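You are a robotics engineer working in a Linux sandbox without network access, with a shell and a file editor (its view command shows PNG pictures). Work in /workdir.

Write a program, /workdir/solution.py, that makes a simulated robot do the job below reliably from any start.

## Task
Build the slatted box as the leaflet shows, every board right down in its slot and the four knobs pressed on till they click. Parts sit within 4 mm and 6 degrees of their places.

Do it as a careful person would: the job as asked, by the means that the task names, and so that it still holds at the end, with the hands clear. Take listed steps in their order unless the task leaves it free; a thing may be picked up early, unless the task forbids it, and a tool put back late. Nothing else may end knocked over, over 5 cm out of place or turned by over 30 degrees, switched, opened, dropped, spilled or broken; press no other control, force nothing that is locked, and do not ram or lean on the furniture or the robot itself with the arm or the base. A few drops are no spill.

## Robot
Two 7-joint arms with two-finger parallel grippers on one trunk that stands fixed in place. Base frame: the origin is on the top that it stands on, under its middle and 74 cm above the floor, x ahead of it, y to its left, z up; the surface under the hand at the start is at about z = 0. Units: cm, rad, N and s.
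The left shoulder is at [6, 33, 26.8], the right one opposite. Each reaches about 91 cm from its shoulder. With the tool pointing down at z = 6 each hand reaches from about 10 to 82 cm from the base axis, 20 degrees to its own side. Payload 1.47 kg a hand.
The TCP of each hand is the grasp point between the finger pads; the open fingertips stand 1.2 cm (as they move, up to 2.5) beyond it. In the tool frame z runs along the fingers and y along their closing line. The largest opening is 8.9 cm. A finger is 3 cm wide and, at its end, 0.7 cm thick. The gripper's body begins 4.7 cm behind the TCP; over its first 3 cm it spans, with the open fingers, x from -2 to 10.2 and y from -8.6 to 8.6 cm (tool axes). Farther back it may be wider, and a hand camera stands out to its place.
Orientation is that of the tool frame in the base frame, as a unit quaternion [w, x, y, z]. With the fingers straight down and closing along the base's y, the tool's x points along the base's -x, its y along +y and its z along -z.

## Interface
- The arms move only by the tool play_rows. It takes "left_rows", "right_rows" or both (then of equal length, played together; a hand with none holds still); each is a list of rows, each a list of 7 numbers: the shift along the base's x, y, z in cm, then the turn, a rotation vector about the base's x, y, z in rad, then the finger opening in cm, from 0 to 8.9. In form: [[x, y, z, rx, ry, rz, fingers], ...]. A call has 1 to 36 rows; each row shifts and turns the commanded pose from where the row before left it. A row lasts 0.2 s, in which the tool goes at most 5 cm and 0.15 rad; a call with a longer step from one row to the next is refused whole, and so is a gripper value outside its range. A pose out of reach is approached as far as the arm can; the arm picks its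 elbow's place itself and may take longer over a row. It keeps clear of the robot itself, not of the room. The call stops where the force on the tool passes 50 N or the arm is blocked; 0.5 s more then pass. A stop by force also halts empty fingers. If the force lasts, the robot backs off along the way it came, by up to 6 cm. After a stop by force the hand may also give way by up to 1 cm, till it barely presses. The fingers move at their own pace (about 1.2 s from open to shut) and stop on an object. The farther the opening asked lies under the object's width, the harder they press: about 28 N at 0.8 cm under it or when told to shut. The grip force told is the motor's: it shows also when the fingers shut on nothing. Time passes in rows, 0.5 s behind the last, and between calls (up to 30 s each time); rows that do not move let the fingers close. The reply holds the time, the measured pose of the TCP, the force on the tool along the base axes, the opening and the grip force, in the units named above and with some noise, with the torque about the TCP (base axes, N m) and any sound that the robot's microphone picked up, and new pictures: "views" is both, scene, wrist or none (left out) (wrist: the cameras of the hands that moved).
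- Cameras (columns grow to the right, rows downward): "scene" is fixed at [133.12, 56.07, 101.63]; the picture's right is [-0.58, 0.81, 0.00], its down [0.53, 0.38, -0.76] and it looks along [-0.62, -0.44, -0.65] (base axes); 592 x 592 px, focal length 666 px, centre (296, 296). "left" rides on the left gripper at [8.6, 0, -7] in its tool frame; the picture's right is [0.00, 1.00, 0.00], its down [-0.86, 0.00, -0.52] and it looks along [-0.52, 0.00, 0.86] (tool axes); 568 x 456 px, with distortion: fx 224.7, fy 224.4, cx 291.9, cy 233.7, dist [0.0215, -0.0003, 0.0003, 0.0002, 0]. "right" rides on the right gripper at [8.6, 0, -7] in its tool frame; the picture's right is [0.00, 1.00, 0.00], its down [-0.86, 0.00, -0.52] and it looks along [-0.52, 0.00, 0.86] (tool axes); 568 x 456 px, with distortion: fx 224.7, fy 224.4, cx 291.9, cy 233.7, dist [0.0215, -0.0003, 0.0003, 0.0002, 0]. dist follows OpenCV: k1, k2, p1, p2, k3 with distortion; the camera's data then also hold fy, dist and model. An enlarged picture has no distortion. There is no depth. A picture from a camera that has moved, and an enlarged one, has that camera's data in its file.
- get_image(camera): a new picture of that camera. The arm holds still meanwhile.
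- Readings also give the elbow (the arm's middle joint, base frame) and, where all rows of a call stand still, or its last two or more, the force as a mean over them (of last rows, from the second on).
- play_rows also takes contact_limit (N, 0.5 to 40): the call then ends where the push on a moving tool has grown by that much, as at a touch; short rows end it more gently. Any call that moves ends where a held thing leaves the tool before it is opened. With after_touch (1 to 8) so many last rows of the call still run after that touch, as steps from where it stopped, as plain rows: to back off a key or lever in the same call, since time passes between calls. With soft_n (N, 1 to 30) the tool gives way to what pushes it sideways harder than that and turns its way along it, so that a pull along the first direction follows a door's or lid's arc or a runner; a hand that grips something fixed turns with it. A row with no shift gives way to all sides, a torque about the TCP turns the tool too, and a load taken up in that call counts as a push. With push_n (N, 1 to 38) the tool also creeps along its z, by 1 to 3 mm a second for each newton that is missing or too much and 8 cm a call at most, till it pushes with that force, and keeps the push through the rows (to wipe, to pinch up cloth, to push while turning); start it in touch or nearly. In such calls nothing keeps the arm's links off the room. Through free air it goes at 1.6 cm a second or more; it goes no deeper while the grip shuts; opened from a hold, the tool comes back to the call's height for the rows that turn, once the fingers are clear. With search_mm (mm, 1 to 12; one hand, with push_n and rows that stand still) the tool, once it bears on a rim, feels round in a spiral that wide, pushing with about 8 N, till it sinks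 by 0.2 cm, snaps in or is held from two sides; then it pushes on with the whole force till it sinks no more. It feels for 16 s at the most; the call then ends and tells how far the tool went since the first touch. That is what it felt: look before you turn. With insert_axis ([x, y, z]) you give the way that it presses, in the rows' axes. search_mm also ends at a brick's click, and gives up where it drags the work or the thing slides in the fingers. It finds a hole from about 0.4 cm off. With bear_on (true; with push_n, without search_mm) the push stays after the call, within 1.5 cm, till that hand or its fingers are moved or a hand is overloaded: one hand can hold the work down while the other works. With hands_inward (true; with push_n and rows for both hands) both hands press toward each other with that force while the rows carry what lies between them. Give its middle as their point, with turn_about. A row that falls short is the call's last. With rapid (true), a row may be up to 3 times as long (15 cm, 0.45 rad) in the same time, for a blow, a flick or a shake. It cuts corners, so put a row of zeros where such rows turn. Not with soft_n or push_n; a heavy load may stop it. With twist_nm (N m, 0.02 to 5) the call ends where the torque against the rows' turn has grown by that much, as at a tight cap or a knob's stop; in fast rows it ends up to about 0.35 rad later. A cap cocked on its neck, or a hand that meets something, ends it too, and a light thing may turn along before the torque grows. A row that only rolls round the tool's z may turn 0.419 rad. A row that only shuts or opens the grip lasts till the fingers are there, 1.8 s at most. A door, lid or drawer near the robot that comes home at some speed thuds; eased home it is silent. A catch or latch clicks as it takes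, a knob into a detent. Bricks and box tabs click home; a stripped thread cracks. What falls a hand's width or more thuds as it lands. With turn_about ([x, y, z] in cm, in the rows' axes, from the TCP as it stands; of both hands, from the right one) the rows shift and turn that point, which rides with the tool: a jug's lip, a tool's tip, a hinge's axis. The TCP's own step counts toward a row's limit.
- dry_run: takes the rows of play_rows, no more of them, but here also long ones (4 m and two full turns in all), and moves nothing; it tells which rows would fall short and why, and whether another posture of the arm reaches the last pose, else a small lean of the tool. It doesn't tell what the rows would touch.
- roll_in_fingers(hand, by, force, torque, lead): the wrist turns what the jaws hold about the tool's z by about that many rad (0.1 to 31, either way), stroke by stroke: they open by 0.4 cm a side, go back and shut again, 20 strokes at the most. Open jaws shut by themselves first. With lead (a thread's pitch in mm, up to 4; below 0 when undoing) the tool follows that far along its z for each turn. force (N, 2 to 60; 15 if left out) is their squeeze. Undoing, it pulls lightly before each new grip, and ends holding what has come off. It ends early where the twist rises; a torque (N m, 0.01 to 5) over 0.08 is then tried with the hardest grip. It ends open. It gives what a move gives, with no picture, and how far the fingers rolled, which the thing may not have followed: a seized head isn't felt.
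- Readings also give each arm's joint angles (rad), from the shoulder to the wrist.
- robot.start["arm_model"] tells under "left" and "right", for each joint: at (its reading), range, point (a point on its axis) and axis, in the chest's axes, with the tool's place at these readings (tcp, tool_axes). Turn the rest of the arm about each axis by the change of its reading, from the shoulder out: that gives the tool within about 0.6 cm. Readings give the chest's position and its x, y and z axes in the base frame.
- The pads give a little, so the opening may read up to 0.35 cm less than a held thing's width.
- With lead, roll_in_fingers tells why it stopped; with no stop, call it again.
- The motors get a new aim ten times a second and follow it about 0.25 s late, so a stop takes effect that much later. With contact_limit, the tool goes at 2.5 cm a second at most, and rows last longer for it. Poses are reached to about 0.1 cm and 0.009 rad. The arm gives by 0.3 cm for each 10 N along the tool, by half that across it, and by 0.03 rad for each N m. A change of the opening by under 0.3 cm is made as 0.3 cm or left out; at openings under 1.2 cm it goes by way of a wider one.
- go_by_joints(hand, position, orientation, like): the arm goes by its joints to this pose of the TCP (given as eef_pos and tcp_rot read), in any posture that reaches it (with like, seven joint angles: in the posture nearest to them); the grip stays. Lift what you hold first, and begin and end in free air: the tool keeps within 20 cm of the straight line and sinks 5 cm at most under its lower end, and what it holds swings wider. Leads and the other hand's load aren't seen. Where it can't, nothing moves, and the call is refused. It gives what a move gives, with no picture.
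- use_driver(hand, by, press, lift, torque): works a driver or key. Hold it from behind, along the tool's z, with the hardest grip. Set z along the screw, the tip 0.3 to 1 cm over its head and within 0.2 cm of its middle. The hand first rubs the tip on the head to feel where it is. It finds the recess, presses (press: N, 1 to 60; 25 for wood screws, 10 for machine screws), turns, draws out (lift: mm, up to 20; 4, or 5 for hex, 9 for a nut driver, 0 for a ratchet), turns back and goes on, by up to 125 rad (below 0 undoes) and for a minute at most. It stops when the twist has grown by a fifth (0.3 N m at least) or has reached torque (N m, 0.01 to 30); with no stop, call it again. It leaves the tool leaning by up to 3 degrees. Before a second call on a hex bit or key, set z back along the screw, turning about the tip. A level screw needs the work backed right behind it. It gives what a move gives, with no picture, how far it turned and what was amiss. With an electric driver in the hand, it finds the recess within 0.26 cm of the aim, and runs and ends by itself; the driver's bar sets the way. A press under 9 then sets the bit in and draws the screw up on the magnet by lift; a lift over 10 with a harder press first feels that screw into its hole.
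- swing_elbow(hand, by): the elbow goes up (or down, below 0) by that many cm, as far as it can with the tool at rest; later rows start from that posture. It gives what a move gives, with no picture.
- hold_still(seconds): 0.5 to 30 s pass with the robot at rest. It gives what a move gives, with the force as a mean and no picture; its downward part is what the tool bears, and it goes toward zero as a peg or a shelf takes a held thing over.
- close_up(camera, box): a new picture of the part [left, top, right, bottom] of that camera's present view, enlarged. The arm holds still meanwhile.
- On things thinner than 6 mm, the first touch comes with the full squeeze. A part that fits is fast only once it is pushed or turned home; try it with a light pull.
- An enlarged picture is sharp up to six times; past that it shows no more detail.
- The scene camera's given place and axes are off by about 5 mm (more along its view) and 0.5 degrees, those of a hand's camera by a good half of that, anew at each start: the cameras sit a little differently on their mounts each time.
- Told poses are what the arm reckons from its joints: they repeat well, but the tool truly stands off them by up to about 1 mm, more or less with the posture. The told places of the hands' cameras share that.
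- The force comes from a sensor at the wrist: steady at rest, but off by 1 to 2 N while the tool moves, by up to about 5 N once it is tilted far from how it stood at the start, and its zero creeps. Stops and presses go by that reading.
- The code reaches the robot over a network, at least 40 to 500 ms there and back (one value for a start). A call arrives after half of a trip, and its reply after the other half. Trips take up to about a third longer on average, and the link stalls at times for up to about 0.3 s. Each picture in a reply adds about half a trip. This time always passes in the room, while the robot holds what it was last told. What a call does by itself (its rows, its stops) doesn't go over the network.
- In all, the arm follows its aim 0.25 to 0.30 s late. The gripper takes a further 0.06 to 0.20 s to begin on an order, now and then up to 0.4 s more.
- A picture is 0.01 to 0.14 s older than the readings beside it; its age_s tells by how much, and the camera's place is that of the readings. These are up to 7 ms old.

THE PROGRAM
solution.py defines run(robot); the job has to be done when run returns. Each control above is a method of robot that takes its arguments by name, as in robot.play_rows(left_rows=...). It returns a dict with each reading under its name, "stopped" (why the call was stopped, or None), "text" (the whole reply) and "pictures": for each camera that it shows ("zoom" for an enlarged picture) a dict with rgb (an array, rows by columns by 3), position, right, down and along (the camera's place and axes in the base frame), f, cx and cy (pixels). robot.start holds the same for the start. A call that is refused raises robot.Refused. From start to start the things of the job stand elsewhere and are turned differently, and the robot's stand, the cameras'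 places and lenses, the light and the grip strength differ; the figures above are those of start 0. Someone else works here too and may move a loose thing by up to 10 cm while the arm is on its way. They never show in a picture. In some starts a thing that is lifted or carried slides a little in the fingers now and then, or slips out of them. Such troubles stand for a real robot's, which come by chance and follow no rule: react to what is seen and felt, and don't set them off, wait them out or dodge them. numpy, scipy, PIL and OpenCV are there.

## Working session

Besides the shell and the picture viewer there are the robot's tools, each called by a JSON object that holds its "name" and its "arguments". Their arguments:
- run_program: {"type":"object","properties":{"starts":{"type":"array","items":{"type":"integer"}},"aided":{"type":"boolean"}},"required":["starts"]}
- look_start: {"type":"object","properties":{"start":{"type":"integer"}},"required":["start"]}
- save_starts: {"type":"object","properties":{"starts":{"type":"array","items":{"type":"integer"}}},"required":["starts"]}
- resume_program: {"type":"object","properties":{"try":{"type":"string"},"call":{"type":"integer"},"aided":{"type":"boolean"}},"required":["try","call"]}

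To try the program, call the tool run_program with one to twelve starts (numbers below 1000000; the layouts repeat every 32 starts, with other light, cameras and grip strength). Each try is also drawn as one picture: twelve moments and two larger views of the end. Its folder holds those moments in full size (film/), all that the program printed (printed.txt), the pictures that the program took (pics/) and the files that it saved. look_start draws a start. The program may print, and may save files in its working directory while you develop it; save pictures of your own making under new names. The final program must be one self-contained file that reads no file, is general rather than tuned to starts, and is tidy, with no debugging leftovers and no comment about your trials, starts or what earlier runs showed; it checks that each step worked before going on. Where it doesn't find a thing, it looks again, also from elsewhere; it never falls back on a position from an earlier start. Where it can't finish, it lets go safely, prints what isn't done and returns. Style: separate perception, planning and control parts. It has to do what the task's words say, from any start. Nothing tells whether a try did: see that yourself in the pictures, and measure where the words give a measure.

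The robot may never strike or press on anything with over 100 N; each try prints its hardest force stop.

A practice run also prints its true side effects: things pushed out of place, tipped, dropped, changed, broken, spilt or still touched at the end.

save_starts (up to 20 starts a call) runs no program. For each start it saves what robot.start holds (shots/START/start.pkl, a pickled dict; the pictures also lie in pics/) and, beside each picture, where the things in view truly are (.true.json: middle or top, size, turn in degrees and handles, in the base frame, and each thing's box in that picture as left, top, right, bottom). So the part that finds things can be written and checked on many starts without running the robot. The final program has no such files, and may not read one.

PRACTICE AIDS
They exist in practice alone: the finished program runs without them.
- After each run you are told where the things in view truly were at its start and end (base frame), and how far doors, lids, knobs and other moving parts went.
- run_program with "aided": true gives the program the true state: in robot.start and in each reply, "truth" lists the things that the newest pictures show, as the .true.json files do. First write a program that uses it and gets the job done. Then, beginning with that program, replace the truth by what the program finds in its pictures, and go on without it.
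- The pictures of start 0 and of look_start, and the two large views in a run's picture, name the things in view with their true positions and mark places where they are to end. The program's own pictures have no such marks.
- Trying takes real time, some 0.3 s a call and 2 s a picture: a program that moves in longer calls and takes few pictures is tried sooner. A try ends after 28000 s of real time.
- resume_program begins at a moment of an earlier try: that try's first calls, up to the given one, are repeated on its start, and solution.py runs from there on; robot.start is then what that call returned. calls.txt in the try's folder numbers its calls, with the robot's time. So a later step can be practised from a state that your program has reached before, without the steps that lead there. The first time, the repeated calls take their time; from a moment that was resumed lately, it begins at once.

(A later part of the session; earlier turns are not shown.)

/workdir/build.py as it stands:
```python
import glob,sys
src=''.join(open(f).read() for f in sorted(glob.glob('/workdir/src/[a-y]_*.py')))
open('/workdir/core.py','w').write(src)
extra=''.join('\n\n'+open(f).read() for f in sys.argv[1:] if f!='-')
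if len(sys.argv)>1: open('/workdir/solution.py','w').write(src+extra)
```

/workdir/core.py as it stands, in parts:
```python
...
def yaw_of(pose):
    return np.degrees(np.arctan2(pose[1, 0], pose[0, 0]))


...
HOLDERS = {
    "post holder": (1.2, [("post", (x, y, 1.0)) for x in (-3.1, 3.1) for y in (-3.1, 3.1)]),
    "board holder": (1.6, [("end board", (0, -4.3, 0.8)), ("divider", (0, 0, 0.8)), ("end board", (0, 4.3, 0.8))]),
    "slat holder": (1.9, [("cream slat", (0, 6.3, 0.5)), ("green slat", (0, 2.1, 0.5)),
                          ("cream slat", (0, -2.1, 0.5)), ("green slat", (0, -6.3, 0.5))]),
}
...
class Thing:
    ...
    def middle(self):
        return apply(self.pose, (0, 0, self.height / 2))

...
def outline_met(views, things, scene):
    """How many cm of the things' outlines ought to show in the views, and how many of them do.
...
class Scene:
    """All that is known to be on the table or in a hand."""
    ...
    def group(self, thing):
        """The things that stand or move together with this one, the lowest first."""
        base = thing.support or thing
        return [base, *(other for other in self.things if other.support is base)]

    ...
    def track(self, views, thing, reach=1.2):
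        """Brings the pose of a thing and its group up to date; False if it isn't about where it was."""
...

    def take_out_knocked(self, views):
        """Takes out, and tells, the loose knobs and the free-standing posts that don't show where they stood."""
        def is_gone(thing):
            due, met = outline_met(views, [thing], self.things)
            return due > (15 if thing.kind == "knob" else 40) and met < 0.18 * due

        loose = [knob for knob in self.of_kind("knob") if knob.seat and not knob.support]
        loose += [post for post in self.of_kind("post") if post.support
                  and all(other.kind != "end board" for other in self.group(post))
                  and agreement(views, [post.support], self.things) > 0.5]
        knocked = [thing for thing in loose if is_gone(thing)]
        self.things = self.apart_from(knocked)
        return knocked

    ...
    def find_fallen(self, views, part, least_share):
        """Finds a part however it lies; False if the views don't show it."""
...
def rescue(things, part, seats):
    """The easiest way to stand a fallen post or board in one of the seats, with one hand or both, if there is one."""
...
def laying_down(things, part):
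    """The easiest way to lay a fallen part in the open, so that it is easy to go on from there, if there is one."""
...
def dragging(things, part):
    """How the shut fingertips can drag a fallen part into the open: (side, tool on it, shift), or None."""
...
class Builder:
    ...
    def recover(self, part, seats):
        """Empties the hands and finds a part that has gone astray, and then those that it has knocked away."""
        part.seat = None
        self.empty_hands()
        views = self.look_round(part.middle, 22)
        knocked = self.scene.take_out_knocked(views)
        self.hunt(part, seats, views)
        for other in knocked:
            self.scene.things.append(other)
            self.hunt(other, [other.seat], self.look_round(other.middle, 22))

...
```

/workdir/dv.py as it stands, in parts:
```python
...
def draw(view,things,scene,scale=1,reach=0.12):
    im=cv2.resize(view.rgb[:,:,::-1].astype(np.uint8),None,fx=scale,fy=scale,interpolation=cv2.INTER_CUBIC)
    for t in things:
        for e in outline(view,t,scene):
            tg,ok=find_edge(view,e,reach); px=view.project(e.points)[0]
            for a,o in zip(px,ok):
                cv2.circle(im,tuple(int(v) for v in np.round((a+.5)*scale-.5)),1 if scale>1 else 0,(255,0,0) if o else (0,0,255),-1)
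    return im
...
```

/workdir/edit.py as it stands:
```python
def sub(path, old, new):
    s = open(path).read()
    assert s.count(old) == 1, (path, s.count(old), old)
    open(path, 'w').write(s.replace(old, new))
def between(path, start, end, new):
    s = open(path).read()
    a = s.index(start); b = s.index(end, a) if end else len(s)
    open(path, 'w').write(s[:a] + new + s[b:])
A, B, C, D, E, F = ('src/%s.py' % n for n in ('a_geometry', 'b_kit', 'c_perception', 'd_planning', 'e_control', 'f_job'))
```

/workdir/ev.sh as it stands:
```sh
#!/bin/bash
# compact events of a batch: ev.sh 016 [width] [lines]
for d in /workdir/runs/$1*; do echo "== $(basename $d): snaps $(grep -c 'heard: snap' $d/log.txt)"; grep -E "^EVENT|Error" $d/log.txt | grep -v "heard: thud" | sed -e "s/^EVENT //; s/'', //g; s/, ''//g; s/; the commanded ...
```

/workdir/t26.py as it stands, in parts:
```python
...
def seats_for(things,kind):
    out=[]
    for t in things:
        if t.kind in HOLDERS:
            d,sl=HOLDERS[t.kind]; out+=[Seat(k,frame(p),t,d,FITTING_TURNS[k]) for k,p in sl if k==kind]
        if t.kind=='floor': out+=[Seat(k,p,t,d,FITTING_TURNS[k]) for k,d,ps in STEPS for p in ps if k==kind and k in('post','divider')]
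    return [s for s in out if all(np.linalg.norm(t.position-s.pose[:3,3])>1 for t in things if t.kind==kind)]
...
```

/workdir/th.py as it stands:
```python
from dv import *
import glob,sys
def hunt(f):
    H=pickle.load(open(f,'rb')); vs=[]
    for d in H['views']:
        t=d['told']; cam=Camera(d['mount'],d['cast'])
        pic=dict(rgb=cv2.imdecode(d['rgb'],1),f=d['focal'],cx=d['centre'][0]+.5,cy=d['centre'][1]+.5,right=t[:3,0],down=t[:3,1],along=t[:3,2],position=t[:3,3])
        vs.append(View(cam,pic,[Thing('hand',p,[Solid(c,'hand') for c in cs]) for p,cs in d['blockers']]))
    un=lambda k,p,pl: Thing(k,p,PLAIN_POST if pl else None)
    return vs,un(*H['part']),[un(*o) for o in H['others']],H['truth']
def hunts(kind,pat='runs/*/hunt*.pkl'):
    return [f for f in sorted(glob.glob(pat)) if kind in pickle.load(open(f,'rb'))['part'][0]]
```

{"name": "run_program", "arguments": {"starts": [227,228,229,230,231,232,233,234,235,236,237,238], "aided": true}}

```text
start 227: the program ran to its end; ended at 1008 s after 462 calls; force stops 0; side effects: none; picture: runs/034_start227/film.png
truly, at the start (base frame, cm): mortised floor board middle [55.9, -4.5, 0.9], turned -178.0 degrees; corner post middle [43.9, 33.7, 6.8], turned 167.0 degrees; corner post middle [45.3, 39.8, 6.8], turned 77.0 degrees; corner post middle [39.2, 41.2, 6.8], turned 167.0 degrees; corner post middle [37.8, 35.1, 6.8], turned -103.0 degrees; side slat middle [57.5, -32.7, 2.8], turned 88.0 degrees; side slat middle [65.9, -33.0, 2.8], turned 88.0 degrees; side slat middle [61.7, -32.9, 2.8], turned 88.0 degrees; side slat middle [53.3, -32.5, 2.8], turned 88.0 degrees; end board middle [51.5, 17.9, 5.4], turned -165.0 degrees; end board middle [49.3, 26.3, 5.4],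 turned -165.0 degrees; divider board middle [50.4, 22.1, 5.4], turned -165.0 degrees; post knob middle [22.7, -29.0, 1.2], turned 96.0 degrees; post knob middle [42.9, -33.0, 1.2], turned 130.0 degrees; post knob middle [41.8, -18.6, 1.2], turned -82.0 degrees; post knob middle [47.8, -23.7, 1.2], turned 137.0 degrees
truly, at the end (base frame, cm): mortised floor board middle [55.9, -4.5, 0.9], turned -179.0 degrees; corner post middle [45.4, -10.9, 6.4], turned 2.0 degrees; corner post middle [66.8, -10.4, 6.4], turned 91.0 degrees; corner post middle [66.5, 1.9, 6.4], turned -179.0 degrees; corner post middle [45.1, 1.5, 6.4], turned -89.0 degrees; side slat middle [55.7, 2.0, 4.1], turned 1.0 degrees; side slat middle [56.1, -10.9, 4.1], turned 1.0 degrees; side slat middle [56.2, -10.9, 8.7], turned -179.0 degrees; side slat middle [55.8, 2.0, 8.7], turned 1.0 degrees; end board middle [66.9, -4.2, 6.4], turned -89.0 degrees; end board middle [44.9, -4.7, 6.4], turned 92.0 degrees; divider board middle [55.9, -4.5, 5.2], turned 91.0 degrees; post knob middle [45.4, -10.9, 12.4], turned -157.0 degrees; post knob middle [66.8, -10.4, 12.4], turned 146.0 degrees; post knob middle [66.5, 1.9, 12.4], turned -32.0 degrees; post knob middle [45.1, 1.5, 12.4], turned 162.0 degrees
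calls 462 real 1407 cpu 162

start 228: the program ran to its end; ended at 1113 s after 466 calls; force stops 0; side effects: none; picture: runs/034_start228/film.png
truly, at the start (base frame, cm): mortised floor board middle [55.8, -2.8, 0.9], turned 87.0 degrees; corner post middle [51.1, 34.8, 6.8], turned -159.0 degrees; corner post middle [48.9, 40.6, 6.8], turned 111.0 degrees; corner post middle [43.1, 38.4, 6.8], turned -159.0 degrees; corner post middle [45.3, 32.6, 6.8], turned -69.0 degrees; side slat middle [51.6, -37.2, 2.8], turned 58.0 degrees; side slat middle [58.7, -41.6, 2.8], turned 58.0 degrees; side slat middle [55.1, -39.4, 2.8], turned 58.0 degrees; side slat middle [48.0, -34.9, 2.8], turned 58.0 degrees; end board middle [49.0, 16.2, 5.4], turned -162.0 degrees; end board middle [46.4, 24.4, 5.4], turned -162.0 degrees; divider board middle [47.7, 20.3, 5.4], turned -162.0 degrees; post knob middle [33.6, -44.4, 1.2], turned -81.0 degrees; post knob middle [34.0, -24.5, 1.2], turned 126.0 degrees; post knob middle [38.7, -31.6, 1.2], turned -13.0 degrees; post knob middle [37.4, -12.9, 1.2], turned -141.0 degrees
truly, at the end (base frame, cm): mortised floor board middle [55.8, -2.8, 0.9], turned 87.0 degrees; corner post middle [62.6, 7.6, 6.4], turned 177.0 degrees; corner post middle [61.4, -13.8, 6.4], turned 87.0 degrees; corner post middle [49.0, -13.1, 6.4], turned -3.0 degrees; corner post middle [50.2, 8.3, 6.4], turned -93.0 degrees; side slat middle [62.3, -3.1, 4.1], turned 87.0 degrees; side slat middle [49.3, -2.4, 4.1], turned 87.0 degrees; side slat middle [49.3, -2.4, 8.7], turned 87.0 degrees; side slat middle [62.3, -3.1, 8.7], turned 87.0 degrees; end board middle [55.2, -13.8, 6.4], turned 177.0 degrees; end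 board middle [56.4, 8.3, 6.4], turned 177.0 degrees; divider board middle [55.8, -2.8, 5.2], turned 177.0 degrees; post knob middle [50.2, 8.3, 12.4], turned -4.0 degrees; post knob middle [49.0, -13.1, 12.4], turned 154.0 degrees; post knob middle [61.4, -13.8, 12.4], turned 12.0 degrees; post knob middle [62.6, 7.6, 12.4], turned -120.0 degrees
calls 466 real 1556 cpu 162

start 229: the program ran to its end; ended at 1489 s after 641 calls; force stops 0; side effects: none; picture: runs/034_start229/film.png
truly, at the start (base frame, cm): mortised floor board middle [50.1, -7.5, 0.9], turned 89.0 degrees; corner post middle [54.6, 25.3, 6.8], turned 170.0 degrees; corner post middle [55.6, 31.4, 6.8], turned 80.0 degrees; corner post middle [49.5, 32.4, 6.8], turned 170.0 degrees; corner post middle [48.4, 26.3, 6.8], turned -100.0 degrees; side slat middle [56.1, -39.6, 2.8], turned 93.0 degrees; side slat middle [64.5, -39.2, 2.8], turned 93.0 degrees; side slat middle [60.3, -39.4, 2.8], turned 93.0 degrees; side slat middle [51.9, -39.8, 2.8], turned 93.0 degrees; end board middle [44.5, 10.8, 5.4], turned 180.0 degrees; end board middle [44.6, 19.4, 5.4], turned 180.0 degrees; divider board middle [44.6, 15.1, 5.4], turned 180.0 degrees; post knob middle [31.9, -58.9, 1.2], turned 145.0 degrees; post knob middle [39.7, -39.3, 1.2], turned -156.0 degrees; post knob middle [23.1, -27.5, 1.2], turned -146.0 degrees; post knob middle [34.3, -25.9, 1.2], turned -9.0 degrees
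truly, at the end (base frame, cm): mortised floor board middle [50.1, -7.5, 0.9], turned 89.0 degrees; corner post middle [56.5, 3.2, 6.4], turned 179.0 degrees; corner post middle [56.2, -18.3, 6.4], turned 89.0 degrees; corner post middle [43.8, -18.1, 6.4], turned -1.0 degrees; corner post middle [44.1, 3.3, 6.4], turned -90.0 degrees; side slat middle [56.6, -7.6, 4.1], turned -91.0 degrees; side slat middle [43.7, -7.4, 4.1], turned 89.0 degrees; side slat middle [43.7, -7.5, 8.7], turned -91.0 degrees; side slat middle [56.6, -7.6, 8.7], turned -91.0 degrees; end board middle [49.9, -18.5, 6.4], turned 179.0 degrees; end board middle [50.4, 3.5, 6.4], turned 180.0 degrees; divider board middle [50.1, -7.5, 5.2], turned 179.0 degrees; post knob middle [43.8, -18.1, 12.4], turned -169.0 degrees; post knob middle [56.5, 3.2, 12.4], turned -115.0 degrees; post knob middle [44.1, 3.3, 12.4], turned -138.0 degrees; post knob middle [56.2, -18.3, 12.4], turned -9.0 degrees
calls 641 real 2035 cpu 203

start 230: the program ran to its end; ended at 1205 s after 534 calls; force stops 0; side effects: none; picture: runs/034_start230/film.png
truly, at the start (base frame, cm): mortised floor board middle [57.0, -5.2, 0.9], turned 105.0 degrees; corner post middle [57.3, 32.9, 6.8], turned -173.0 degrees; corner post middle [56.6, 39.0, 6.8], turned 97.0 degrees; corner post middle [50.4, 38.3, 6.8], turned -173.0 degrees; corner post middle [51.2, 32.1, 6.8], turned -83.0 degrees; side slat middle [61.4, -36.0, 2.8], turned 72.0 degrees; side slat middle [69.4, -38.6, 2.8], turned 72.0 degrees; side slat middle [65.4, -37.3, 2.8], turned 72.0 degrees; side slat middle [57.4, -34.7, 2.8], turned 72.0 degrees; end board middle [45.5, 16.8, 5.4], turned -153.0 degrees; end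 board middle [41.6, 24.4, 5.4], turned -153.0 degrees; divider board middle [43.6, 20.6, 5.4], turned -153.0 degrees; post knob middle [23.7, -32.9, 1.2], turned -74.0 degrees; post knob middle [41.8, -33.0, 1.2], turned -157.0 degrees; post knob middle [40.5, -26.4, 1.2], turned 173.0 degrees; post knob middle [39.4, -12.7, 1.2], turned -76.0 degrees
truly, at the end (base frame, cm): mortised floor board middle [57.0, -5.2, 0.9], turned 105.0 degrees; corner post middle [60.4, 6.7, 6.4], turned -165.0 degrees; corner post middle [53.7, -17.1, 6.4], turned 14.0 degrees; corner post middle [65.7, -14.0, 6.4], turned 104.0 degrees; corner post middle [48.3, 3.6, 6.4], turned -75.0 degrees; side slat middle [63.3, -3.5, 4.1], turned -75.0 degrees; side slat middle [50.8, -6.8, 4.1], turned -75.0 degrees; side slat middle [50.8, -6.8, 8.7], turned 104.0 degrees; side slat middle [63.3, -3.6, 8.7], turned -76.0 degrees; end board middle [59.9, -15.9, 6.4], turned -166.0 degrees; end board middle [54.4, 5.5, 6.4], turned -165.0 degrees; divider board middle [57.0, -5.2, 5.2], turned -165.0 degrees; post knob middle [53.7, -17.1, 12.4], turned -63.0 degrees; post knob middle [65.7, -14.0, 12.4], turned -137.0 degrees; post knob middle [48.3, 3.6, 12.4], turned -156.0 degrees; post knob middle [60.4, 6.7, 12.4], turned -48.0 degrees
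calls 534 real 1713 cpu 176

start 231: the program ran to its end; ended at 1180 s after 533 calls; force stops 0; side effects: none; picture: runs/034_start231/film.png
truly, at the start (base frame, cm): mortised floor board middle [55.8, -7.0, 0.9], turned -27.0 degrees; corner post middle [61.1, 34.9, 6.8], turned 165.0 degrees; corner post middle [62.7, 40.9, 6.8], turned 75.0 degrees; corner post middle [56.7, 42.5, 6.8], turned 165.0 degrees; corner post middle [55.1, 36.5, 6.8], turned -105.0 degrees; side slat middle [57.0, -35.4, 2.8], turned 104.0 degrees; side slat middle [65.1, -33.4, 2.8], turned 104.0 degrees; side slat middle [61.1, -34.4, 2.8], turned 104.0 degrees; side slat middle [52.9, -36.4, 2.8], turned 104.0 degrees; end board middle [62.5, 17.7, 5.4], turned -168.0 degrees; end board middle [60.7, 26.1, 5.4], turned -168.0 degrees; divider board middle [61.6, 21.9, 5.4], turned -168.0 degrees; post knob middle [30.7, -28.6, 1.2], turned -152.0 degrees; post knob middle [33.5, -40.6, 1.2], turned 7.0 degrees; post knob middle [41.9, -27.6, 1.2], turned -61.0 degrees; post knob middle [35.5, -18.4, 1.2], turned 175.0 degrees
truly, at the end (base frame, cm): mortised floor board middle [55.8, -7.0, 0.9], turned -27.0 degrees; corner post middle [68.2, -6.4, 6.4], turned 153.0 degrees; corner post middle [43.4, -7.6, 6.4], turned -27.0 degrees; corner post middle [62.5, -17.4, 6.4], turned 62.0 degrees; corner post middle [49.2, 3.5, 6.4], turned -117.0 degrees; side slat middle [58.7, -1.2, 4.1], turned 152.0 degrees; side slat middle [52.8, -12.8, 4.1], turned 152.0 degrees; side slat middle [52.8, -12.7, 8.7], turned 153.0 degrees; side slat middle [58.8, -1.3, 8.7], turned 153.0 degrees; end board middle [65.6, -12.0, 6.4], turned -117.0 degrees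; end board middle [46.1, -1.8, 6.4], turned 63.0 degrees; divider board middle [55.8, -7.0, 5.2], turned 63.0 degrees; post knob middle [43.4, -7.6, 12.4], turned -95.0 degrees; post knob middle [49.2, 3.5, 12.4], turned 68.0 degrees; post knob middle [68.2, -6.4, 12.4], turned -58.0 degrees; post knob middle [62.5, -17.4, 12.4], turned 124.0 degrees
calls 533 real 1866 cpu 356

start 232: the program ran to its end; ended at 595 s after 275 calls; force stops 0; side effects: none; picture: runs/034_start232/film.png
truly, at the start (base frame, cm): mortised floor board middle [54.1, -17.9, 0.9], turned 102.0 degrees; corner post middle [59.7, 24.5, 6.8], turned -162.0 degrees; corner post middle [57.8, 30.4, 6.8], turned 108.0 degrees; corner post middle [51.9, 28.5, 6.8], turned -162.0 degrees; corner post middle [53.8, 22.6, 6.8], turned -72.0 degrees; side slat middle [59.8, -46.5, 2.8], turned 63.0 degrees; side slat middle [67.2, -50.4, 2.8], turned 63.0 degrees; side slat middle [63.5, -48.4, 2.8], turned 63.0 degrees; side slat middle [56.0, -44.6, 2.8], turned 63.0 degrees; end board middle [47.8, 2.6, 5.4], turned -153.0 degrees; end board middle [43.9, 10.3, 5.4], turned -153.0 degrees; divider board middle [45.8, 6.4, 5.4], turned -153.0 degrees; post knob middle [45.5, -47.7, 1.2], turned 59.0 degrees; post knob middle [44.9, -39.6, 1.2], turned -145.0 degrees; post knob middle [23.3, -31.7, 1.2], turned 120.0 degrees; post knob middle [37.5, -25.5, 1.2], turned -10.0 degrees
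truly, at the end (base frame, cm): mortised floor board middle [54.2, -17.9, 0.9], turned 102.0 degrees; corner post middle [45.8, -8.7, 6.4], turned -79.0 degrees; corner post middle [62.5, -27.0, 6.4], turned 102.0 degrees; corner post middle [58.0, -6.1, 6.4], turned -168.0 degrees; corner post middle [50.3, -29.6, 6.4], turned 12.0 degrees; side slat middle [59.8, -46.5, 2.8], turned 63.0 degrees; side slat middle [67.2, -50.4, 2.8], turned 63.0 degrees; side slat middle [63.5, -48.4, 2.8], turned 63.0 degrees; side slat middle [56.0, -44.6, 2.8], turned 63.0 degrees; end board middle [51.9, -7.2, 6.4], turned -168.0 degrees; end board middle [52.5, -1.5, 1.4], turned -162.0 degrees; divider board middle [54.1, -17.9, 5.2], turned -168.0 degrees; post knob middle [45.5, -47.7, 1.2], turned 59.0 degrees; post knob middle [44.9, -39.6, 1.2], turned -145.0 degrees; post knob middle [23.3, -31.7, 1.2], turned 120.0 degrees; post knob middle [37.5, -25.5, 1.2], turned -10.0 degrees
Can't go on: the end board that has fallen can't be found.
Not done: end board, 1 of 2.
Not done: green slat, 2 of 2.
Not done: cream slat, 2 of 2.
Not done: knob, 4 of 4.
calls 275 real 834 cpu 109

start 233: the program ran to its end; ended at 1089 s after 498 calls; force stops 0; side effects: none; picture: runs/034_start233/film.png
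truly, at the start (base frame, cm): mortised floor board middle [51.2, -4.8, 0.9], turned 165.0 degrees; corner post middle [58.2, 31.6, 6.8], turned 174.0 degrees; corner post middle [58.9, 37.8, 6.8], turned 84.0 degrees; corner post middle [52.7, 38.5, 6.8], turned 174.0 degrees; corner post middle [52.1, 32.3, 6.8], turned -96.0 degrees; side slat middle [57.3, -37.4, 2.8], turned 96.0 degrees; side slat middle [65.7, -36.5, 2.8], turned 96.0 degrees; side slat middle [61.5, -37.0, 2.8], turned 96.0 degrees; side slat middle [53.1, -37.9, 2.8], turned 96.0 degrees; end board middle [43.8, 14.0, 5.4], turned -175.0 degrees; end board middle [43.0, 22.6, 5.4], turned -175.0 degrees; divider board middle [43.4, 18.3, 5.4], turned -175.0 degrees; post knob middle [37.6, -43.6, 1.2], turned 86.0 degrees; post knob middle [46.1, -35.0, 1.2], turned -7.0 degrees; post knob middle [34.7, -36.0, 1.2], turned 141.0 degrees; post knob middle [40.1, -22.5, 1.2], turned -167.0 degrees
truly, at the end (base frame, cm): mortised floor board middle [51.2, -4.8, 0.9], turned 165.0 degrees; corner post middle [42.5, 4.0, 6.4], turned -106.0 degrees; corner post middle [39.2, -7.9, 6.4], turned -15.0 degrees; corner post middle [59.8, -13.6, 6.4], turned 74.0 degrees; corner post middle [63.2, -1.7, 6.4], turned 165.0 degrees; side slat middle [52.9, 1.4, 4.1], turned 164.0 degrees; side slat middle [49.5, -11.1, 4.1], turned 164.0 degrees; side slat middle [49.5, -11.0, 8.7], turned 165.0 degrees; side slat middle [52.9, 1.4, 8.7], turned 165.0 degrees; end board middle [61.8, -7.7, 6.4], turned -105.0 degrees; end board middle [40.6, -1.9, 6.4], turned 75.0 degrees; divider board middle [51.2, -4.8, 5.2], turned 75.0 degrees; post knob middle [39.2, -7.9, 12.4], turned 145.0 degrees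; post knob middle [59.8, -13.6, 12.4], turned -2.0 degrees; post knob middle [42.5, 4.0, 12.4], turned -174.0 degrees; post knob middle [63.2, -1.7, 12.4], turned -155.0 degrees
calls 498 real 1555 cpu 163

start 234: the program ran to its end; ended at 1349 s after 565 calls; force stops 0; side effects: none; picture: runs/034_start234/film.png
truly, at the start (base frame, cm): mortised floor board middle [55.3, 0.7, 0.9], turned 135.0 degrees; corner post middle [43.2, 35.2, 6.8], turned -157.0 degrees; corner post middle [40.7, 40.9, 6.8], turned 113.0 degrees; corner post middle [35.0, 38.5, 6.8], turned -157.0 degrees; corner post middle [37.5, 32.8, 6.8], turned -67.0 degrees; side slat middle [57.1, -32.1, 2.8], turned 104.0 degrees; side slat middle [65.2, -30.1, 2.8], turned 104.0 degrees; side slat middle [61.2, -31.1, 2.8], turned 104.0 degrees; side slat middle [53.0, -33.1, 2.8], turned 104.0 degrees; end board middle [60.3, 22.7, 5.4], turned -169.0 degrees; end board middle [58.7, 31.1, 5.4], turned -169.0 degrees; divider board middle [59.5, 26.9, 5.4], turned -169.0 degrees; post knob middle [35.0, -39.7, 1.2], turned 113.0 degrees; post knob middle [43.2, -22.0, 1.2], turned -110.0 degrees; post knob middle [46.3, -31.1, 1.2], turned -1.0 degrees; post knob middle [36.5, -21.7, 1.2], turned 118.0 degrees
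truly, at the end (base frame, cm): mortised floor board middle [55.3, 0.7, 0.9], turned 135.0 degrees; corner post middle [67.2, -2.4, 6.4], turned 135.0 degrees; corner post middle [58.5, -11.2, 6.4], turned 44.0 degrees; corner post middle [52.1, 12.7, 6.4], turned -135.0 degrees; corner post middle [43.3, 3.8, 6.4], turned -45.0 degrees; side slat middle [59.8, 5.3, 4.1], turned 135.0 degrees; side slat middle [50.7, -3.9, 4.1], turned 135.0 degrees; side slat middle [50.7, -3.8, 8.7], turned 135.0 degrees; side slat middle [59.9, 5.2, 8.7], turned 135.0 degrees; end board middle [47.6, 8.5, 6.4], turned -135.0 degrees; end board middle [63.1, -7.0, 6.4], turned -135.0 degrees; divider board middle [55.3, 0.7, 5.2], turned -135.0 degrees; post knob middle [43.3, 3.8, 12.4], turned 175.0 degrees; post knob middle [58.5, -11.2, 12.4], turned -110.0 degrees; post knob middle [67.2, -2.4, 12.4], turned 26.0 degrees; post knob middle [52.1, 12.7, 12.4], turned 157.0 degrees
calls 565 real 1807 cpu 202

start 235: the program ran to its end; ended at 1143 s after 552 calls; force stops 0; side effects: none; picture: runs/034_start235/film.png
truly, at the start (base frame, cm): mortised floor board middle [58.6, -13.1, 0.9], turned 77.0 degrees; corner post middle [64.1, 23.4, 6.8], turned 155.0 degrees; corner post middle [66.7, 29.1, 6.8], turned 65.0 degrees; corner post middle [61.1, 31.7, 6.8], turned 155.0 degrees; corner post middle [58.4, 26.1, 6.8], turned -115.0 degrees; side slat middle [59.0, -42.3, 2.8], turned 79.0 degrees; side slat middle [67.2, -43.9, 2.8], turned 79.0 degrees; side slat middle [63.1, -43.1, 2.8], turned 79.0 degrees; side slat middle [54.8, -41.5, 2.8], turned 79.0 degrees; end board middle [52.3, 5.6, 5.4], turned 180.0 degrees; end board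 middle [52.4, 14.2, 5.4], turned 180.0 degrees; divider board middle [52.3, 9.9, 5.4], turned 180.0 degrees; post knob middle [38.6, -58.2, 1.2], turned 118.0 degrees; post knob middle [45.0, -36.7, 1.2], turned 169.0 degrees; post knob middle [41.1, -41.7, 1.2], turned 173.0 degrees; post knob middle [42.9, -28.4, 1.2], turned 123.0 degrees
truly, at the end (base frame, cm): mortised floor board middle [58.5, -13.0, 0.9], turned 77.0 degrees; corner post middle [54.8, -1.2, 6.4], turned -103.0 degrees; corner post middle [50.1, -22.0, 6.4], turned -13.0 degrees; corner post middle [62.2, -24.8, 6.4], turned 77.0 degrees; corner post middle [66.9, -3.9, 6.4], turned 167.0 degrees; side slat middle [64.8, -14.4, 4.1], turned 77.0 degrees; side slat middle [52.1, -11.5, 4.1], turned 77.0 degrees; side slat middle [52.1, -11.6, 8.7], turned 77.0 degrees; side slat middle [64.8, -14.4, 8.7], turned -103.0 degrees; end board middle [56.1, -23.7, 6.4], turned 167.0 degrees; end board middle [61.0, -2.3, 6.4], turned 167.0 degrees; divider board middle [58.5, -12.9, 5.2], turned 167.0 degrees; post knob middle [50.1, -22.0, 12.4], turned 167.0 degrees; post knob middle [66.9, -3.9, 12.4], turned -156.0 degrees; post knob middle [62.2, -24.8, 12.4], turned -169.0 degrees; post knob middle [54.8, -1.2, 12.4], turned 143.0 degrees
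calls 552 real 1612 cpu 195

start 236: the program ran to its end; ended at 1055 s after 499 calls; force stops 0; side effects: none; picture: runs/034_start236/film.png
truly, at the start (base frame, cm): mortised floor board middle [57.1, 0.8, 0.9], turned -173.0 degrees; corner post middle [45.8, 43.3, 6.8], turned 157.0 degrees; corner post middle [48.2, 49.0, 6.8], turned 67.0 degrees; corner post middle [42.5, 51.4, 6.8], turned 157.0 degrees; corner post middle [40.1, 45.7, 6.8], turned -113.0 degrees; side slat middle [57.4, -21.1, 2.8], turned 93.0 degrees; side slat middle [65.8, -20.6, 2.8], turned 93.0 degrees; side slat middle [61.6, -20.8, 2.8], turned 93.0 degrees; side slat middle [53.2, -21.3, 2.8], turned 93.0 degrees; end board middle [48.6, 21.3, 5.4], turned -163.0 degrees; end board middle [46.0, 29.5, 5.4], turned -163.0 degrees; divider board middle [47.3, 25.4, 5.4], turned -163.0 degrees; post knob middle [42.0, -40.0, 1.2], turned -68.0 degrees; post knob middle [45.2, -34.5, 1.2], turned 113.0 degrees; post knob middle [36.5, -20.5, 1.2], turned 34.0 degrees; post knob middle [35.6, -5.9, 1.2], turned 70.0 degrees
truly, at the end (base frame, cm): mortised floor board middle [57.1, 0.8, 0.9], turned -173.0 degrees; corner post middle [66.9, 8.3, 6.4], turned -173.0 degrees; corner post middle [68.5, -4.0, 6.4], turned 97.0 degrees; corner post middle [45.7, 5.7, 6.4], turned -83.0 degrees; corner post middle [47.2, -6.6, 6.4], turned 7.0 degrees; side slat middle [56.3, 7.2, 4.1], turned 7.0 degrees; side slat middle [57.9, -5.6, 4.1], turned 7.0 degrees; side slat middle [58.0, -5.5, 8.7], turned 7.0 degrees; side slat middle [56.4, 7.3, 8.7], turned 7.0 degrees; end board middle [46.2, -0.5, 6.4], turned 97.0 degrees; end board middle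 [68.0, 2.2, 6.4], turned 97.0 degrees; divider board middle [57.1, 0.8, 5.2], turned 97.0 degrees; post knob middle [45.7, 5.7, 12.4], turned -11.0 degrees; post knob middle [47.2, -6.6, 12.4], turned 109.0 degrees; post knob middle [66.9, 8.3, 12.4], turned 55.0 degrees; post knob middle [68.5, -4.0, 12.4], turned 51.0 degrees
calls 499 real 1466 cpu 154

start 237: the program ran to its end; ended at 1121 s after 527 calls; force stops 0; side effects: none; picture: runs/034_start237/film.png
truly, at the start (base frame, cm): mortised floor board middle [50.9, -5.9, 0.9], turned 4.0 degrees; corner post middle [42.3, 21.0, 6.8], turned 172.0 degrees; corner post middle [43.2, 27.1, 6.8], turned 82.0 degrees; corner post middle [37.0, 28.0, 6.8], turned 172.0 degrees; corner post middle [36.1, 21.9, 6.8], turned -98.0 degrees; side slat middle [57.2, -29.5, 2.8], turned 85.0 degrees; side slat middle [65.6, -30.2, 2.8], turned 85.0 degrees; side slat middle [61.4, -29.8, 2.8], turned 85.0 degrees; side slat middle [53.1, -29.1, 2.8], turned 85.0 degrees; end board middle [57.7, 11.3, 5.4], turned 166.0 degrees; end board middle [59.9, 19.6, 5.4], turned 166.0 degrees; divider board middle [58.8, 15.4, 5.4], turned 166.0 degrees; post knob middle [44.6, -27.1, 1.2], turned 58.0 degrees; post knob middle [37.6, -39.0, 1.2], turned -64.0 degrees; post knob middle [34.9, -32.1, 1.2], turned -125.0 degrees; post knob middle [38.9, -19.7, 1.2], turned 166.0 degrees
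truly, at the end (base frame, cm): mortised floor board middle [50.9, -5.9, 0.9], turned 4.0 degrees; corner post middle [62.0, -11.3, 6.4], turned 94.0 degrees; corner post middle [39.8, -0.5, 6.4], turned -85.0 degrees; corner post middle [40.6, -12.9, 6.4], turned 4.0 degrees; corner post middle [61.1, 1.0, 6.4], turned -176.0 degrees; side slat middle [50.4, 0.5, 4.1], turned 4.0 degrees; side slat middle [51.3, -12.4, 4.1], turned -176.0 degrees; side slat middle [51.1, -12.4, 8.7], turned 4.0 degrees; side slat middle [50.5, 0.6, 8.7], turned 4.0 degrees; end board middle [39.9, -6.7, 6.4], turned -86.0 degrees; end board middle [61.9, -5.1, 6.4], turned 94.0 degrees; divider board middle [50.9, -6.0, 5.2], turned 94.0 degrees; post knob middle [61.1, 1.0, 12.4], turned 80.0 degrees; post knob middle [39.8, -0.5, 12.4], turned -1.0 degrees; post knob middle [40.5, -12.9, 12.4], turned -88.0 degrees; post knob middle [62.0, -11.3, 12.4], turned 104.0 degrees
calls 527 real 1573 cpu 193

start 238: the program ran to its end; ended at 1180 s after 561 calls; force stops 0; side effects: none; picture: runs/034_start238/film.png
truly, at the start (base frame, cm): mortised floor board middle [57.3, 10.8, 0.9], turned -164.0 degrees; corner post middle [54.9, 45.3, 6.8], turned 166.0 degrees; corner post middle [56.4, 51.3, 6.8], turned 76.0 degrees; corner post middle [50.3, 52.8, 6.8], turned 166.0 degrees; corner post middle [48.9, 46.7, 6.8], turned -104.0 degrees; side slat middle [60.4, -14.3, 2.8], turned 64.0 degrees; side slat middle [67.9, -18.0, 2.8], turned 64.0 degrees; side slat middle [64.1, -16.2, 2.8], turned 64.0 degrees; side slat middle [56.6, -12.5, 2.8], turned 64.0 degrees; end board middle [49.2, 27.4, 5.4], turned 156.0 degrees; end board middle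 [52.7, 35.2, 5.4], turned 156.0 degrees; divider board middle [51.0, 31.3, 5.4], turned 156.0 degrees; post knob middle [29.1, -34.4, 1.2], turned -27.0 degrees; post knob middle [43.2, -32.5, 1.2], turned -120.0 degrees; post knob middle [42.6, -20.4, 1.2], turned -177.0 degrees; post knob middle [39.7, -2.5, 1.2], turned -105.0 degrees
truly, at the end (base frame, cm): mortised floor board middle [57.3, 10.8, 0.9], turned -164.0 degrees; corner post middle [45.2, 13.7, 6.4], turned -74.0 degrees; corner post middle [48.7, 1.8, 6.4], turned 17.0 degrees; corner post middle [69.3, 7.9, 6.4], turned 106.0 degrees; corner post middle [65.8, 19.7, 6.4], turned -164.0 degrees; side slat middle [55.4, 17.0, 4.1], turned 16.0 degrees; side slat middle [59.2, 4.6, 4.1], turned 17.0 degrees; side slat middle [59.2, 4.6, 8.7], turned 17.0 degrees; side slat middle [55.5, 17.0, 8.7], turned 16.0 degrees; end board middle [67.8, 13.9, 6.4], turned 107.0 degrees; end board middle [46.7, 7.6, 6.4], turned 106.0 degrees; divider board middle [57.3, 10.8, 5.2], turned -74.0 degrees; post knob middle [48.7, 1.8, 12.4], turned 0.0 degrees; post knob middle [45.2, 13.7, 12.4], turned -70.0 degrees; post knob middle [65.8, 19.7, 12.4], turned -148.0 degrees; post knob middle [69.3, 7.9, 12.4], turned -85.0 degrees
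calls 561 real 1645 cpu 171
```

```bash
cd /workdir; ./ev.sh 034_start232 150 40 | tr ';' '\n' | grep -v misfit; grep ranked runs/034_start232/log.txt | cut -c1-260; ls runs/034_start232/hunt*; python - <<'EOF'
from th import *
f=sorted(glob.glob('runs/034_start232/hunt*.pkl'))
ims=[]
for g in f[:2]:
    vs,part,others,truth=hunt(g)
    print([(q['centre'],q['yaw'],q['tilt']) for q in truth if q['name']=='end board'])
    ims.append(np.hstack([cv2.resize(draw(v,[part],others+[part]),(480,400)) for v in vs]))
cv2.imwrite('pics/a.png',np.vstack(ims))
EOF
```

```text
== 034_start232: snaps 0
#96 lower post short 1.07
#120 lower post short 0.83
#122 lower post short 1.04
#143 lower post short 0.99
#172 lower divider short 1.05
#175 lower divider short 1.06
DROP end board [47.0,-0.0,24.0]
#213 ff end board -> True [51.6,-2.6,3.1] lean 51  E [-0.0,0.05,0.1]
#220 ff end board -> True [51.6,-2.7,3.0] lean 52  E [-0.05,-0.05,0.1]
rescue None 0s
righting None
dragging end board (right,[51.6,-2.7,6.0],0,[1.4,0.6,0.0])
#232 ff end board -> False [51.6,-2.7,3.0] lean 52  E [-1.25,0.74,1.69]
#238 ff end board -> False [51.6,-2.7,3.0] lean 52  E [-1.25,0.74,1.69]
#243 ff end board -> False [51.6,-2.7,3.0] lean 52  E [-1.25,0.74,1.69]
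#248 ff end board -> True [53.1,-1.2,3.3] lean 124  E [0.47,-1.67,-1.05]
#255 ff end board -> False [53.1,-1.2,3.3] lean 124  E [0.47,-1.67,-1.05]
#261 ff end board -> True [54.1,2.5,6.9] lean 58  E [5.71,3.77,1.27]
#270 ff end board -> False [54.1,2.5,6.9] lean 58  E [5.71,3.77,1.27]
regain [-0.283,-0.466,-0.185,2.215,-0.08,1.388,-0.435]
regained [0.424,-0.129,0.007,1.569,0.002,1.703,-0.005]

   ranked [(0.87, [51.6, -2.6, 3.0], [0.2, -0.7, 0.6]), (0.65, [51.6, -2.7, 3.1], [-0.3, 0.7, -0.6]), (0.64, [51.6, -2.7, 3.1], [-0.3, 0.7, -0.6]), (0.46, [51.5, -2.7, 4.4], [-0.9, -0.4, 0.1])]
   ranked [(0.87, [51.6, -2.7, 3.0], [0.2, -0.8, 0.6]), (0.62, [51.6, -2.7, 3.0], [-0.2, 0.7, -0.6]), (0.4, [51.0, -3.5, 3.7], [0.9, 0.3, -0.0]), (0.38, [52.1, -1.7, 4.7], [-1.0, -0.3, -0.0])]
   ranked [(0.88, [52.7, -1.6, 1.4], [0.3, -0.9, 0.2]), (0.35, [51.8, -3.2, 6.1], [0.1, 0.9, 0.3]), (0.35, [53.7, -3.3, 6.5], [0.9, 0.3, 0.1]), (0.31, [52.2, -1.3, 4.4], [-0.8, -0.5, 0.0])]
   ranked [(0.86, [52.5, -1.5, 1.5], [0.3, -0.9, 0.3]), (0.61, [52.8, -2.0, 2.1], [-0.3, 0.9, -0.3]), (0.48, [53.2, -2.6, 2.0], [-0.9, -0.4, 0.2]), (0.47, [53.2, -2.6, 1.9], [0.9, 0.4, -0.2])]
   ranked [(0.37, [53.9, 1.9, 4.7], [0.9, 0.1, -0.5]), (0.23, [52.2, 1.8, 4.8], [-0.3, -0.8, 0.5]), (0.18, [51.8, -0.8, 6.4], [0.0, 1.0, -0.1]), (0.16, [54.5, 1.9, 5.0], [-0.3, -0.3, -0.9])]
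   ranked [(0.81, [52.6, -1.3, 1.8], [0.3, -0.9, 0.3]), (0.62, [52.7, -1.2, 2.1], [-0.3, 0.9, -0.4]), (0.56, [53.1, -1.2, 3.0], [-0.4, 0.7, -0.6]), (0.48, [54.0, -0.1, 4.8], [0.9, 0.4, -0.2])]
   ranked [(0.47, [50.2, -1.8, 5.8], [-0.3, 0.9, -0.2]), (0.46, [50.2, -1.8, 5.8], [0.3, -0.9, 0.2]), (0.44, [50.1, -1.8, 5.7], [-0.3, 0.9, -0.2]), (0.39, [50.8, -1.6, 5.3], [-0.3, 0.9, -0.2])]
   ranked [(0.62, [53.4, -1.4, 2.6], [-0.9, -0.2, 0.3]), (0.59, [54.1, 2.5, 5.1], [-0.8, -0.1, 0.5]), (0.5, [51.7, 4.0, 5.4], [0.9, 0.2, -0.3]), (0.48, [52.6, 4.6, 6.3], [0.9, 0.3, -0.2])]
   ranked [(0.8, [52.6, -1.5, 1.3], [0.3, -0.9, 0.2]), (0.43, [50.5, -3.7, 5.7], [-0.1, 1.0, 0.1]), (0.41, [50.4, -2.1, 6.0], [-0.2, 1.0, -0.1]), (0.39, [50.6, -2.4, 6.3], [0.3, -0.9, 0.2])]
runs/034_start232/hunt213.pkl
runs/034_start232/hunt220.pkl
runs/034_start232/hunt232.pkl
runs/034_start232/hunt238.pkl
runs/034_start232/hunt243.pkl
runs/034_start232/hunt248.pkl
runs/034_start232/hunt255.pkl
runs/034_start232/hunt261.pkl
runs/034_start232/hunt270.pkl
[([51.9, -7.2, 6.4], -168.0, 1), ([51.6, -2.6, 3.0], -162.0, 53), ([51.9, -7.2, 6.4], -168.0, 1), ([51.6, -2.6, 3.0], -162.0, 53)]
[([51.9, -7.2, 6.4], -168.0, 1), ([51.6, -2.6, 3.0], -162.0, 53), ([51.9, -7.2, 6.4], -168.0, 1), ([51.6, -2.6, 3.0], -162.0, 53)]
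```

View /workdir/pics/a.png

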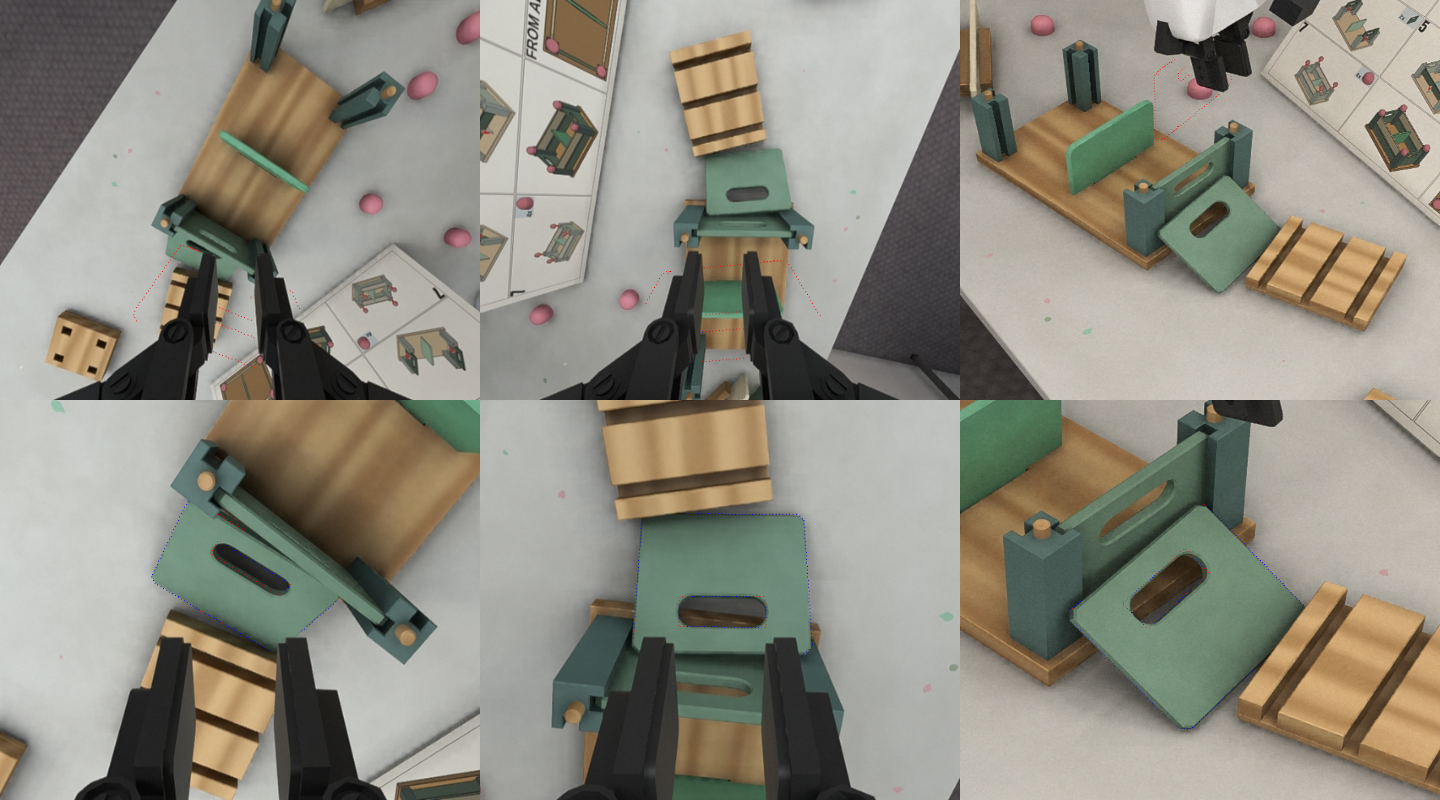

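```bash
cd /workdir && cat > t59.py <<'EOF'
from th import *
vs,part,others,truth=hunt('runs/034_start232/hunt232.pkl')
sc=Scene(); sc.things=others+[part]
for h in [t for t in others if t.kind in HOLDERS or t.kind=='floor']:
    p=h.pose; o=outline_met(vs,[h],sc.things)
    r=sc.track(vs,h,3.0)
    print(h.kind,np.round(o),r,(h.pose-p)[:3,3].round(2),round(yaw_of(h.pose)-yaw_of(p),1),np.round(outline_met(vs,[h],sc.things)))
print(sc.find_fallen(vs,part,0.4),part.middle.round(1))
from t26 import seats_for
t=rescue(sc.things,part,seats_for(others,'end board')) or laying_down(sc.things,part); print(t and (t.side,t.cost)); print(dragging(sc.things,part))
cv2.imwrite('pics/a.png',np.hstack([cv2.resize(draw(v,[part]+[t for t in others if t.kind=='board holder'],sc.things),(480,400)) for v in vs]))
EOF
python t59.py
```

```text
floor [116. 100.] True [-0.07 -0.04 -0.11] 0.1 [115.  99.]
post holder [82. 70.] True [ 0.19 -0.17  0.01] 0.2 [83. 79.]
board holder [108.  30.] True [-0.2   1.27  0.02] -3.9 [108. 103.]
slat holder [7. 7.] True [-0.    0.   -0.05] 0.2 [7. 7.]
True [52.6 -1.6  1.5]
None
('right', array([[ 2.22044605e-16,  1.00000000e+00,  1.22464680e-16,
         5.26483055e+01],
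       [ 1.00000000e+00, -2.22044605e-16, -2.71926215e-32,
        -1.58361331e+00],
       [ 0.00000000e+00,  1.22464680e-16, -1.00000000e+00,
         4.36811294e+00],
       [ 0.00000000e+00,  0.00000000e+00,  0.00000000e+00,
         1.00000000e+00]]), array([1.43291747, 0.44356231, 0.        ]))
```

```bash
cd /workdir && cat > e13.py <<'EOF'
from edit import *
sub(C, '''    def take_out_knocked(self''', '''    def follow_pushed(self, views):
        """Brings the poses of the floor board and the holders up to date if they don't show where they stood."""
        for base in [thing for thing in self.things if thing.kind in ("floor", *HOLDERS)]:
            due, met = outline_met(views, [base], self.things)
            if due > 20 and met < 0.6 * due:
                self.track(views, base, reach=3.0)

    def take_out_knocked(self''')
sub(F, '''        knocked = self.scene.take_out_knocked(views)
''', '''        self.scene.follow_pushed(views)
        knocked = self.scene.take_out_knocked(views)
''')
EOF
python e13.py && python build.py && python - <<'EOF'
import glob,re,collections
H=collections.Counter(); fails=[]
for d in sorted(glob.glob('/workdir/runs/03[2-4]*'))+sorted(glob.glob('/workdir/runs/029*')):
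    try: L=open(d+'/log.txt').read().split('\n')
    except: continue
    run=0; kind=None
    for l in L:
        m=re.match(r'EVENT #(\d+) lower (.*) short (\S+)',l)
        if m: run+=1; kind=m.group(2); last=m.group(1)
        elif l.startswith('PLAN') and run:
            H[kind,run]+=1
            if run>=5: fails.append((d[14:],kind,run,last))
            run=0
        if re.match(r'EVENT #\d+ (insert|put|confirm|press_down)',l): fails.append((d[14:],l[:60]))
print(sorted(H.items())); print(*fails,sep='\n'); print(len(glob.glob('/workdir/runs/03[2-4]*'))+len(glob.glob('/workdir/runs/029*')))
EOF
```

```text
[(('cream slat', 1), 1), (('divider', 1), 1), (('divider', 2), 2), (('end board', 1), 1), (('end board', 2), 1), (('end board', 5), 1), (('green slat', 2), 2), (('knob', 1), 11), (('knob', 2), 4), (('knob', 3), 2), (('post', 1), 26), (('post', 2), 3), (('post', 3), 2), (('post', 4), 3), (('post', 8), 2)]
('032_start179', "EVENT #291 insert ['', 'divider', ''] -> False")
('032_start188', "EVENT #222 press_down ['', 'divider', '', ''] -> 0.85")
('032_start188', "EVENT #222 confirm ['', 'divider', ''] -> False")
('033_start222', 'post', 8, '124')
('034_start229', "EVENT #198 insert ['', 'end board', ''] -> False")
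('034_start230', "EVENT #257 put ['', 'green slat', ''] -> False")
('034_start236', 'end board', 5, '260')
('034_start238', "EVENT #82 put ['', 'post', ''] -> False")
('029_start178', "EVENT #520 insert ['', 'knob', ''] -> False")
('029_start178', "EVENT #523 put ['', 'knob', ''] -> False")
('029_start180', 'post', 8, '121')
('029_start180', "EVENT #179 press_down ['', 'end board', '', ''] -> 0.11")
('029_start206', "EVENT #174 insert ['', 'green slat', ''] -> False")
('029_start206', "EVENT #179 put ['', 'green slat', ''] -> False")
48
```

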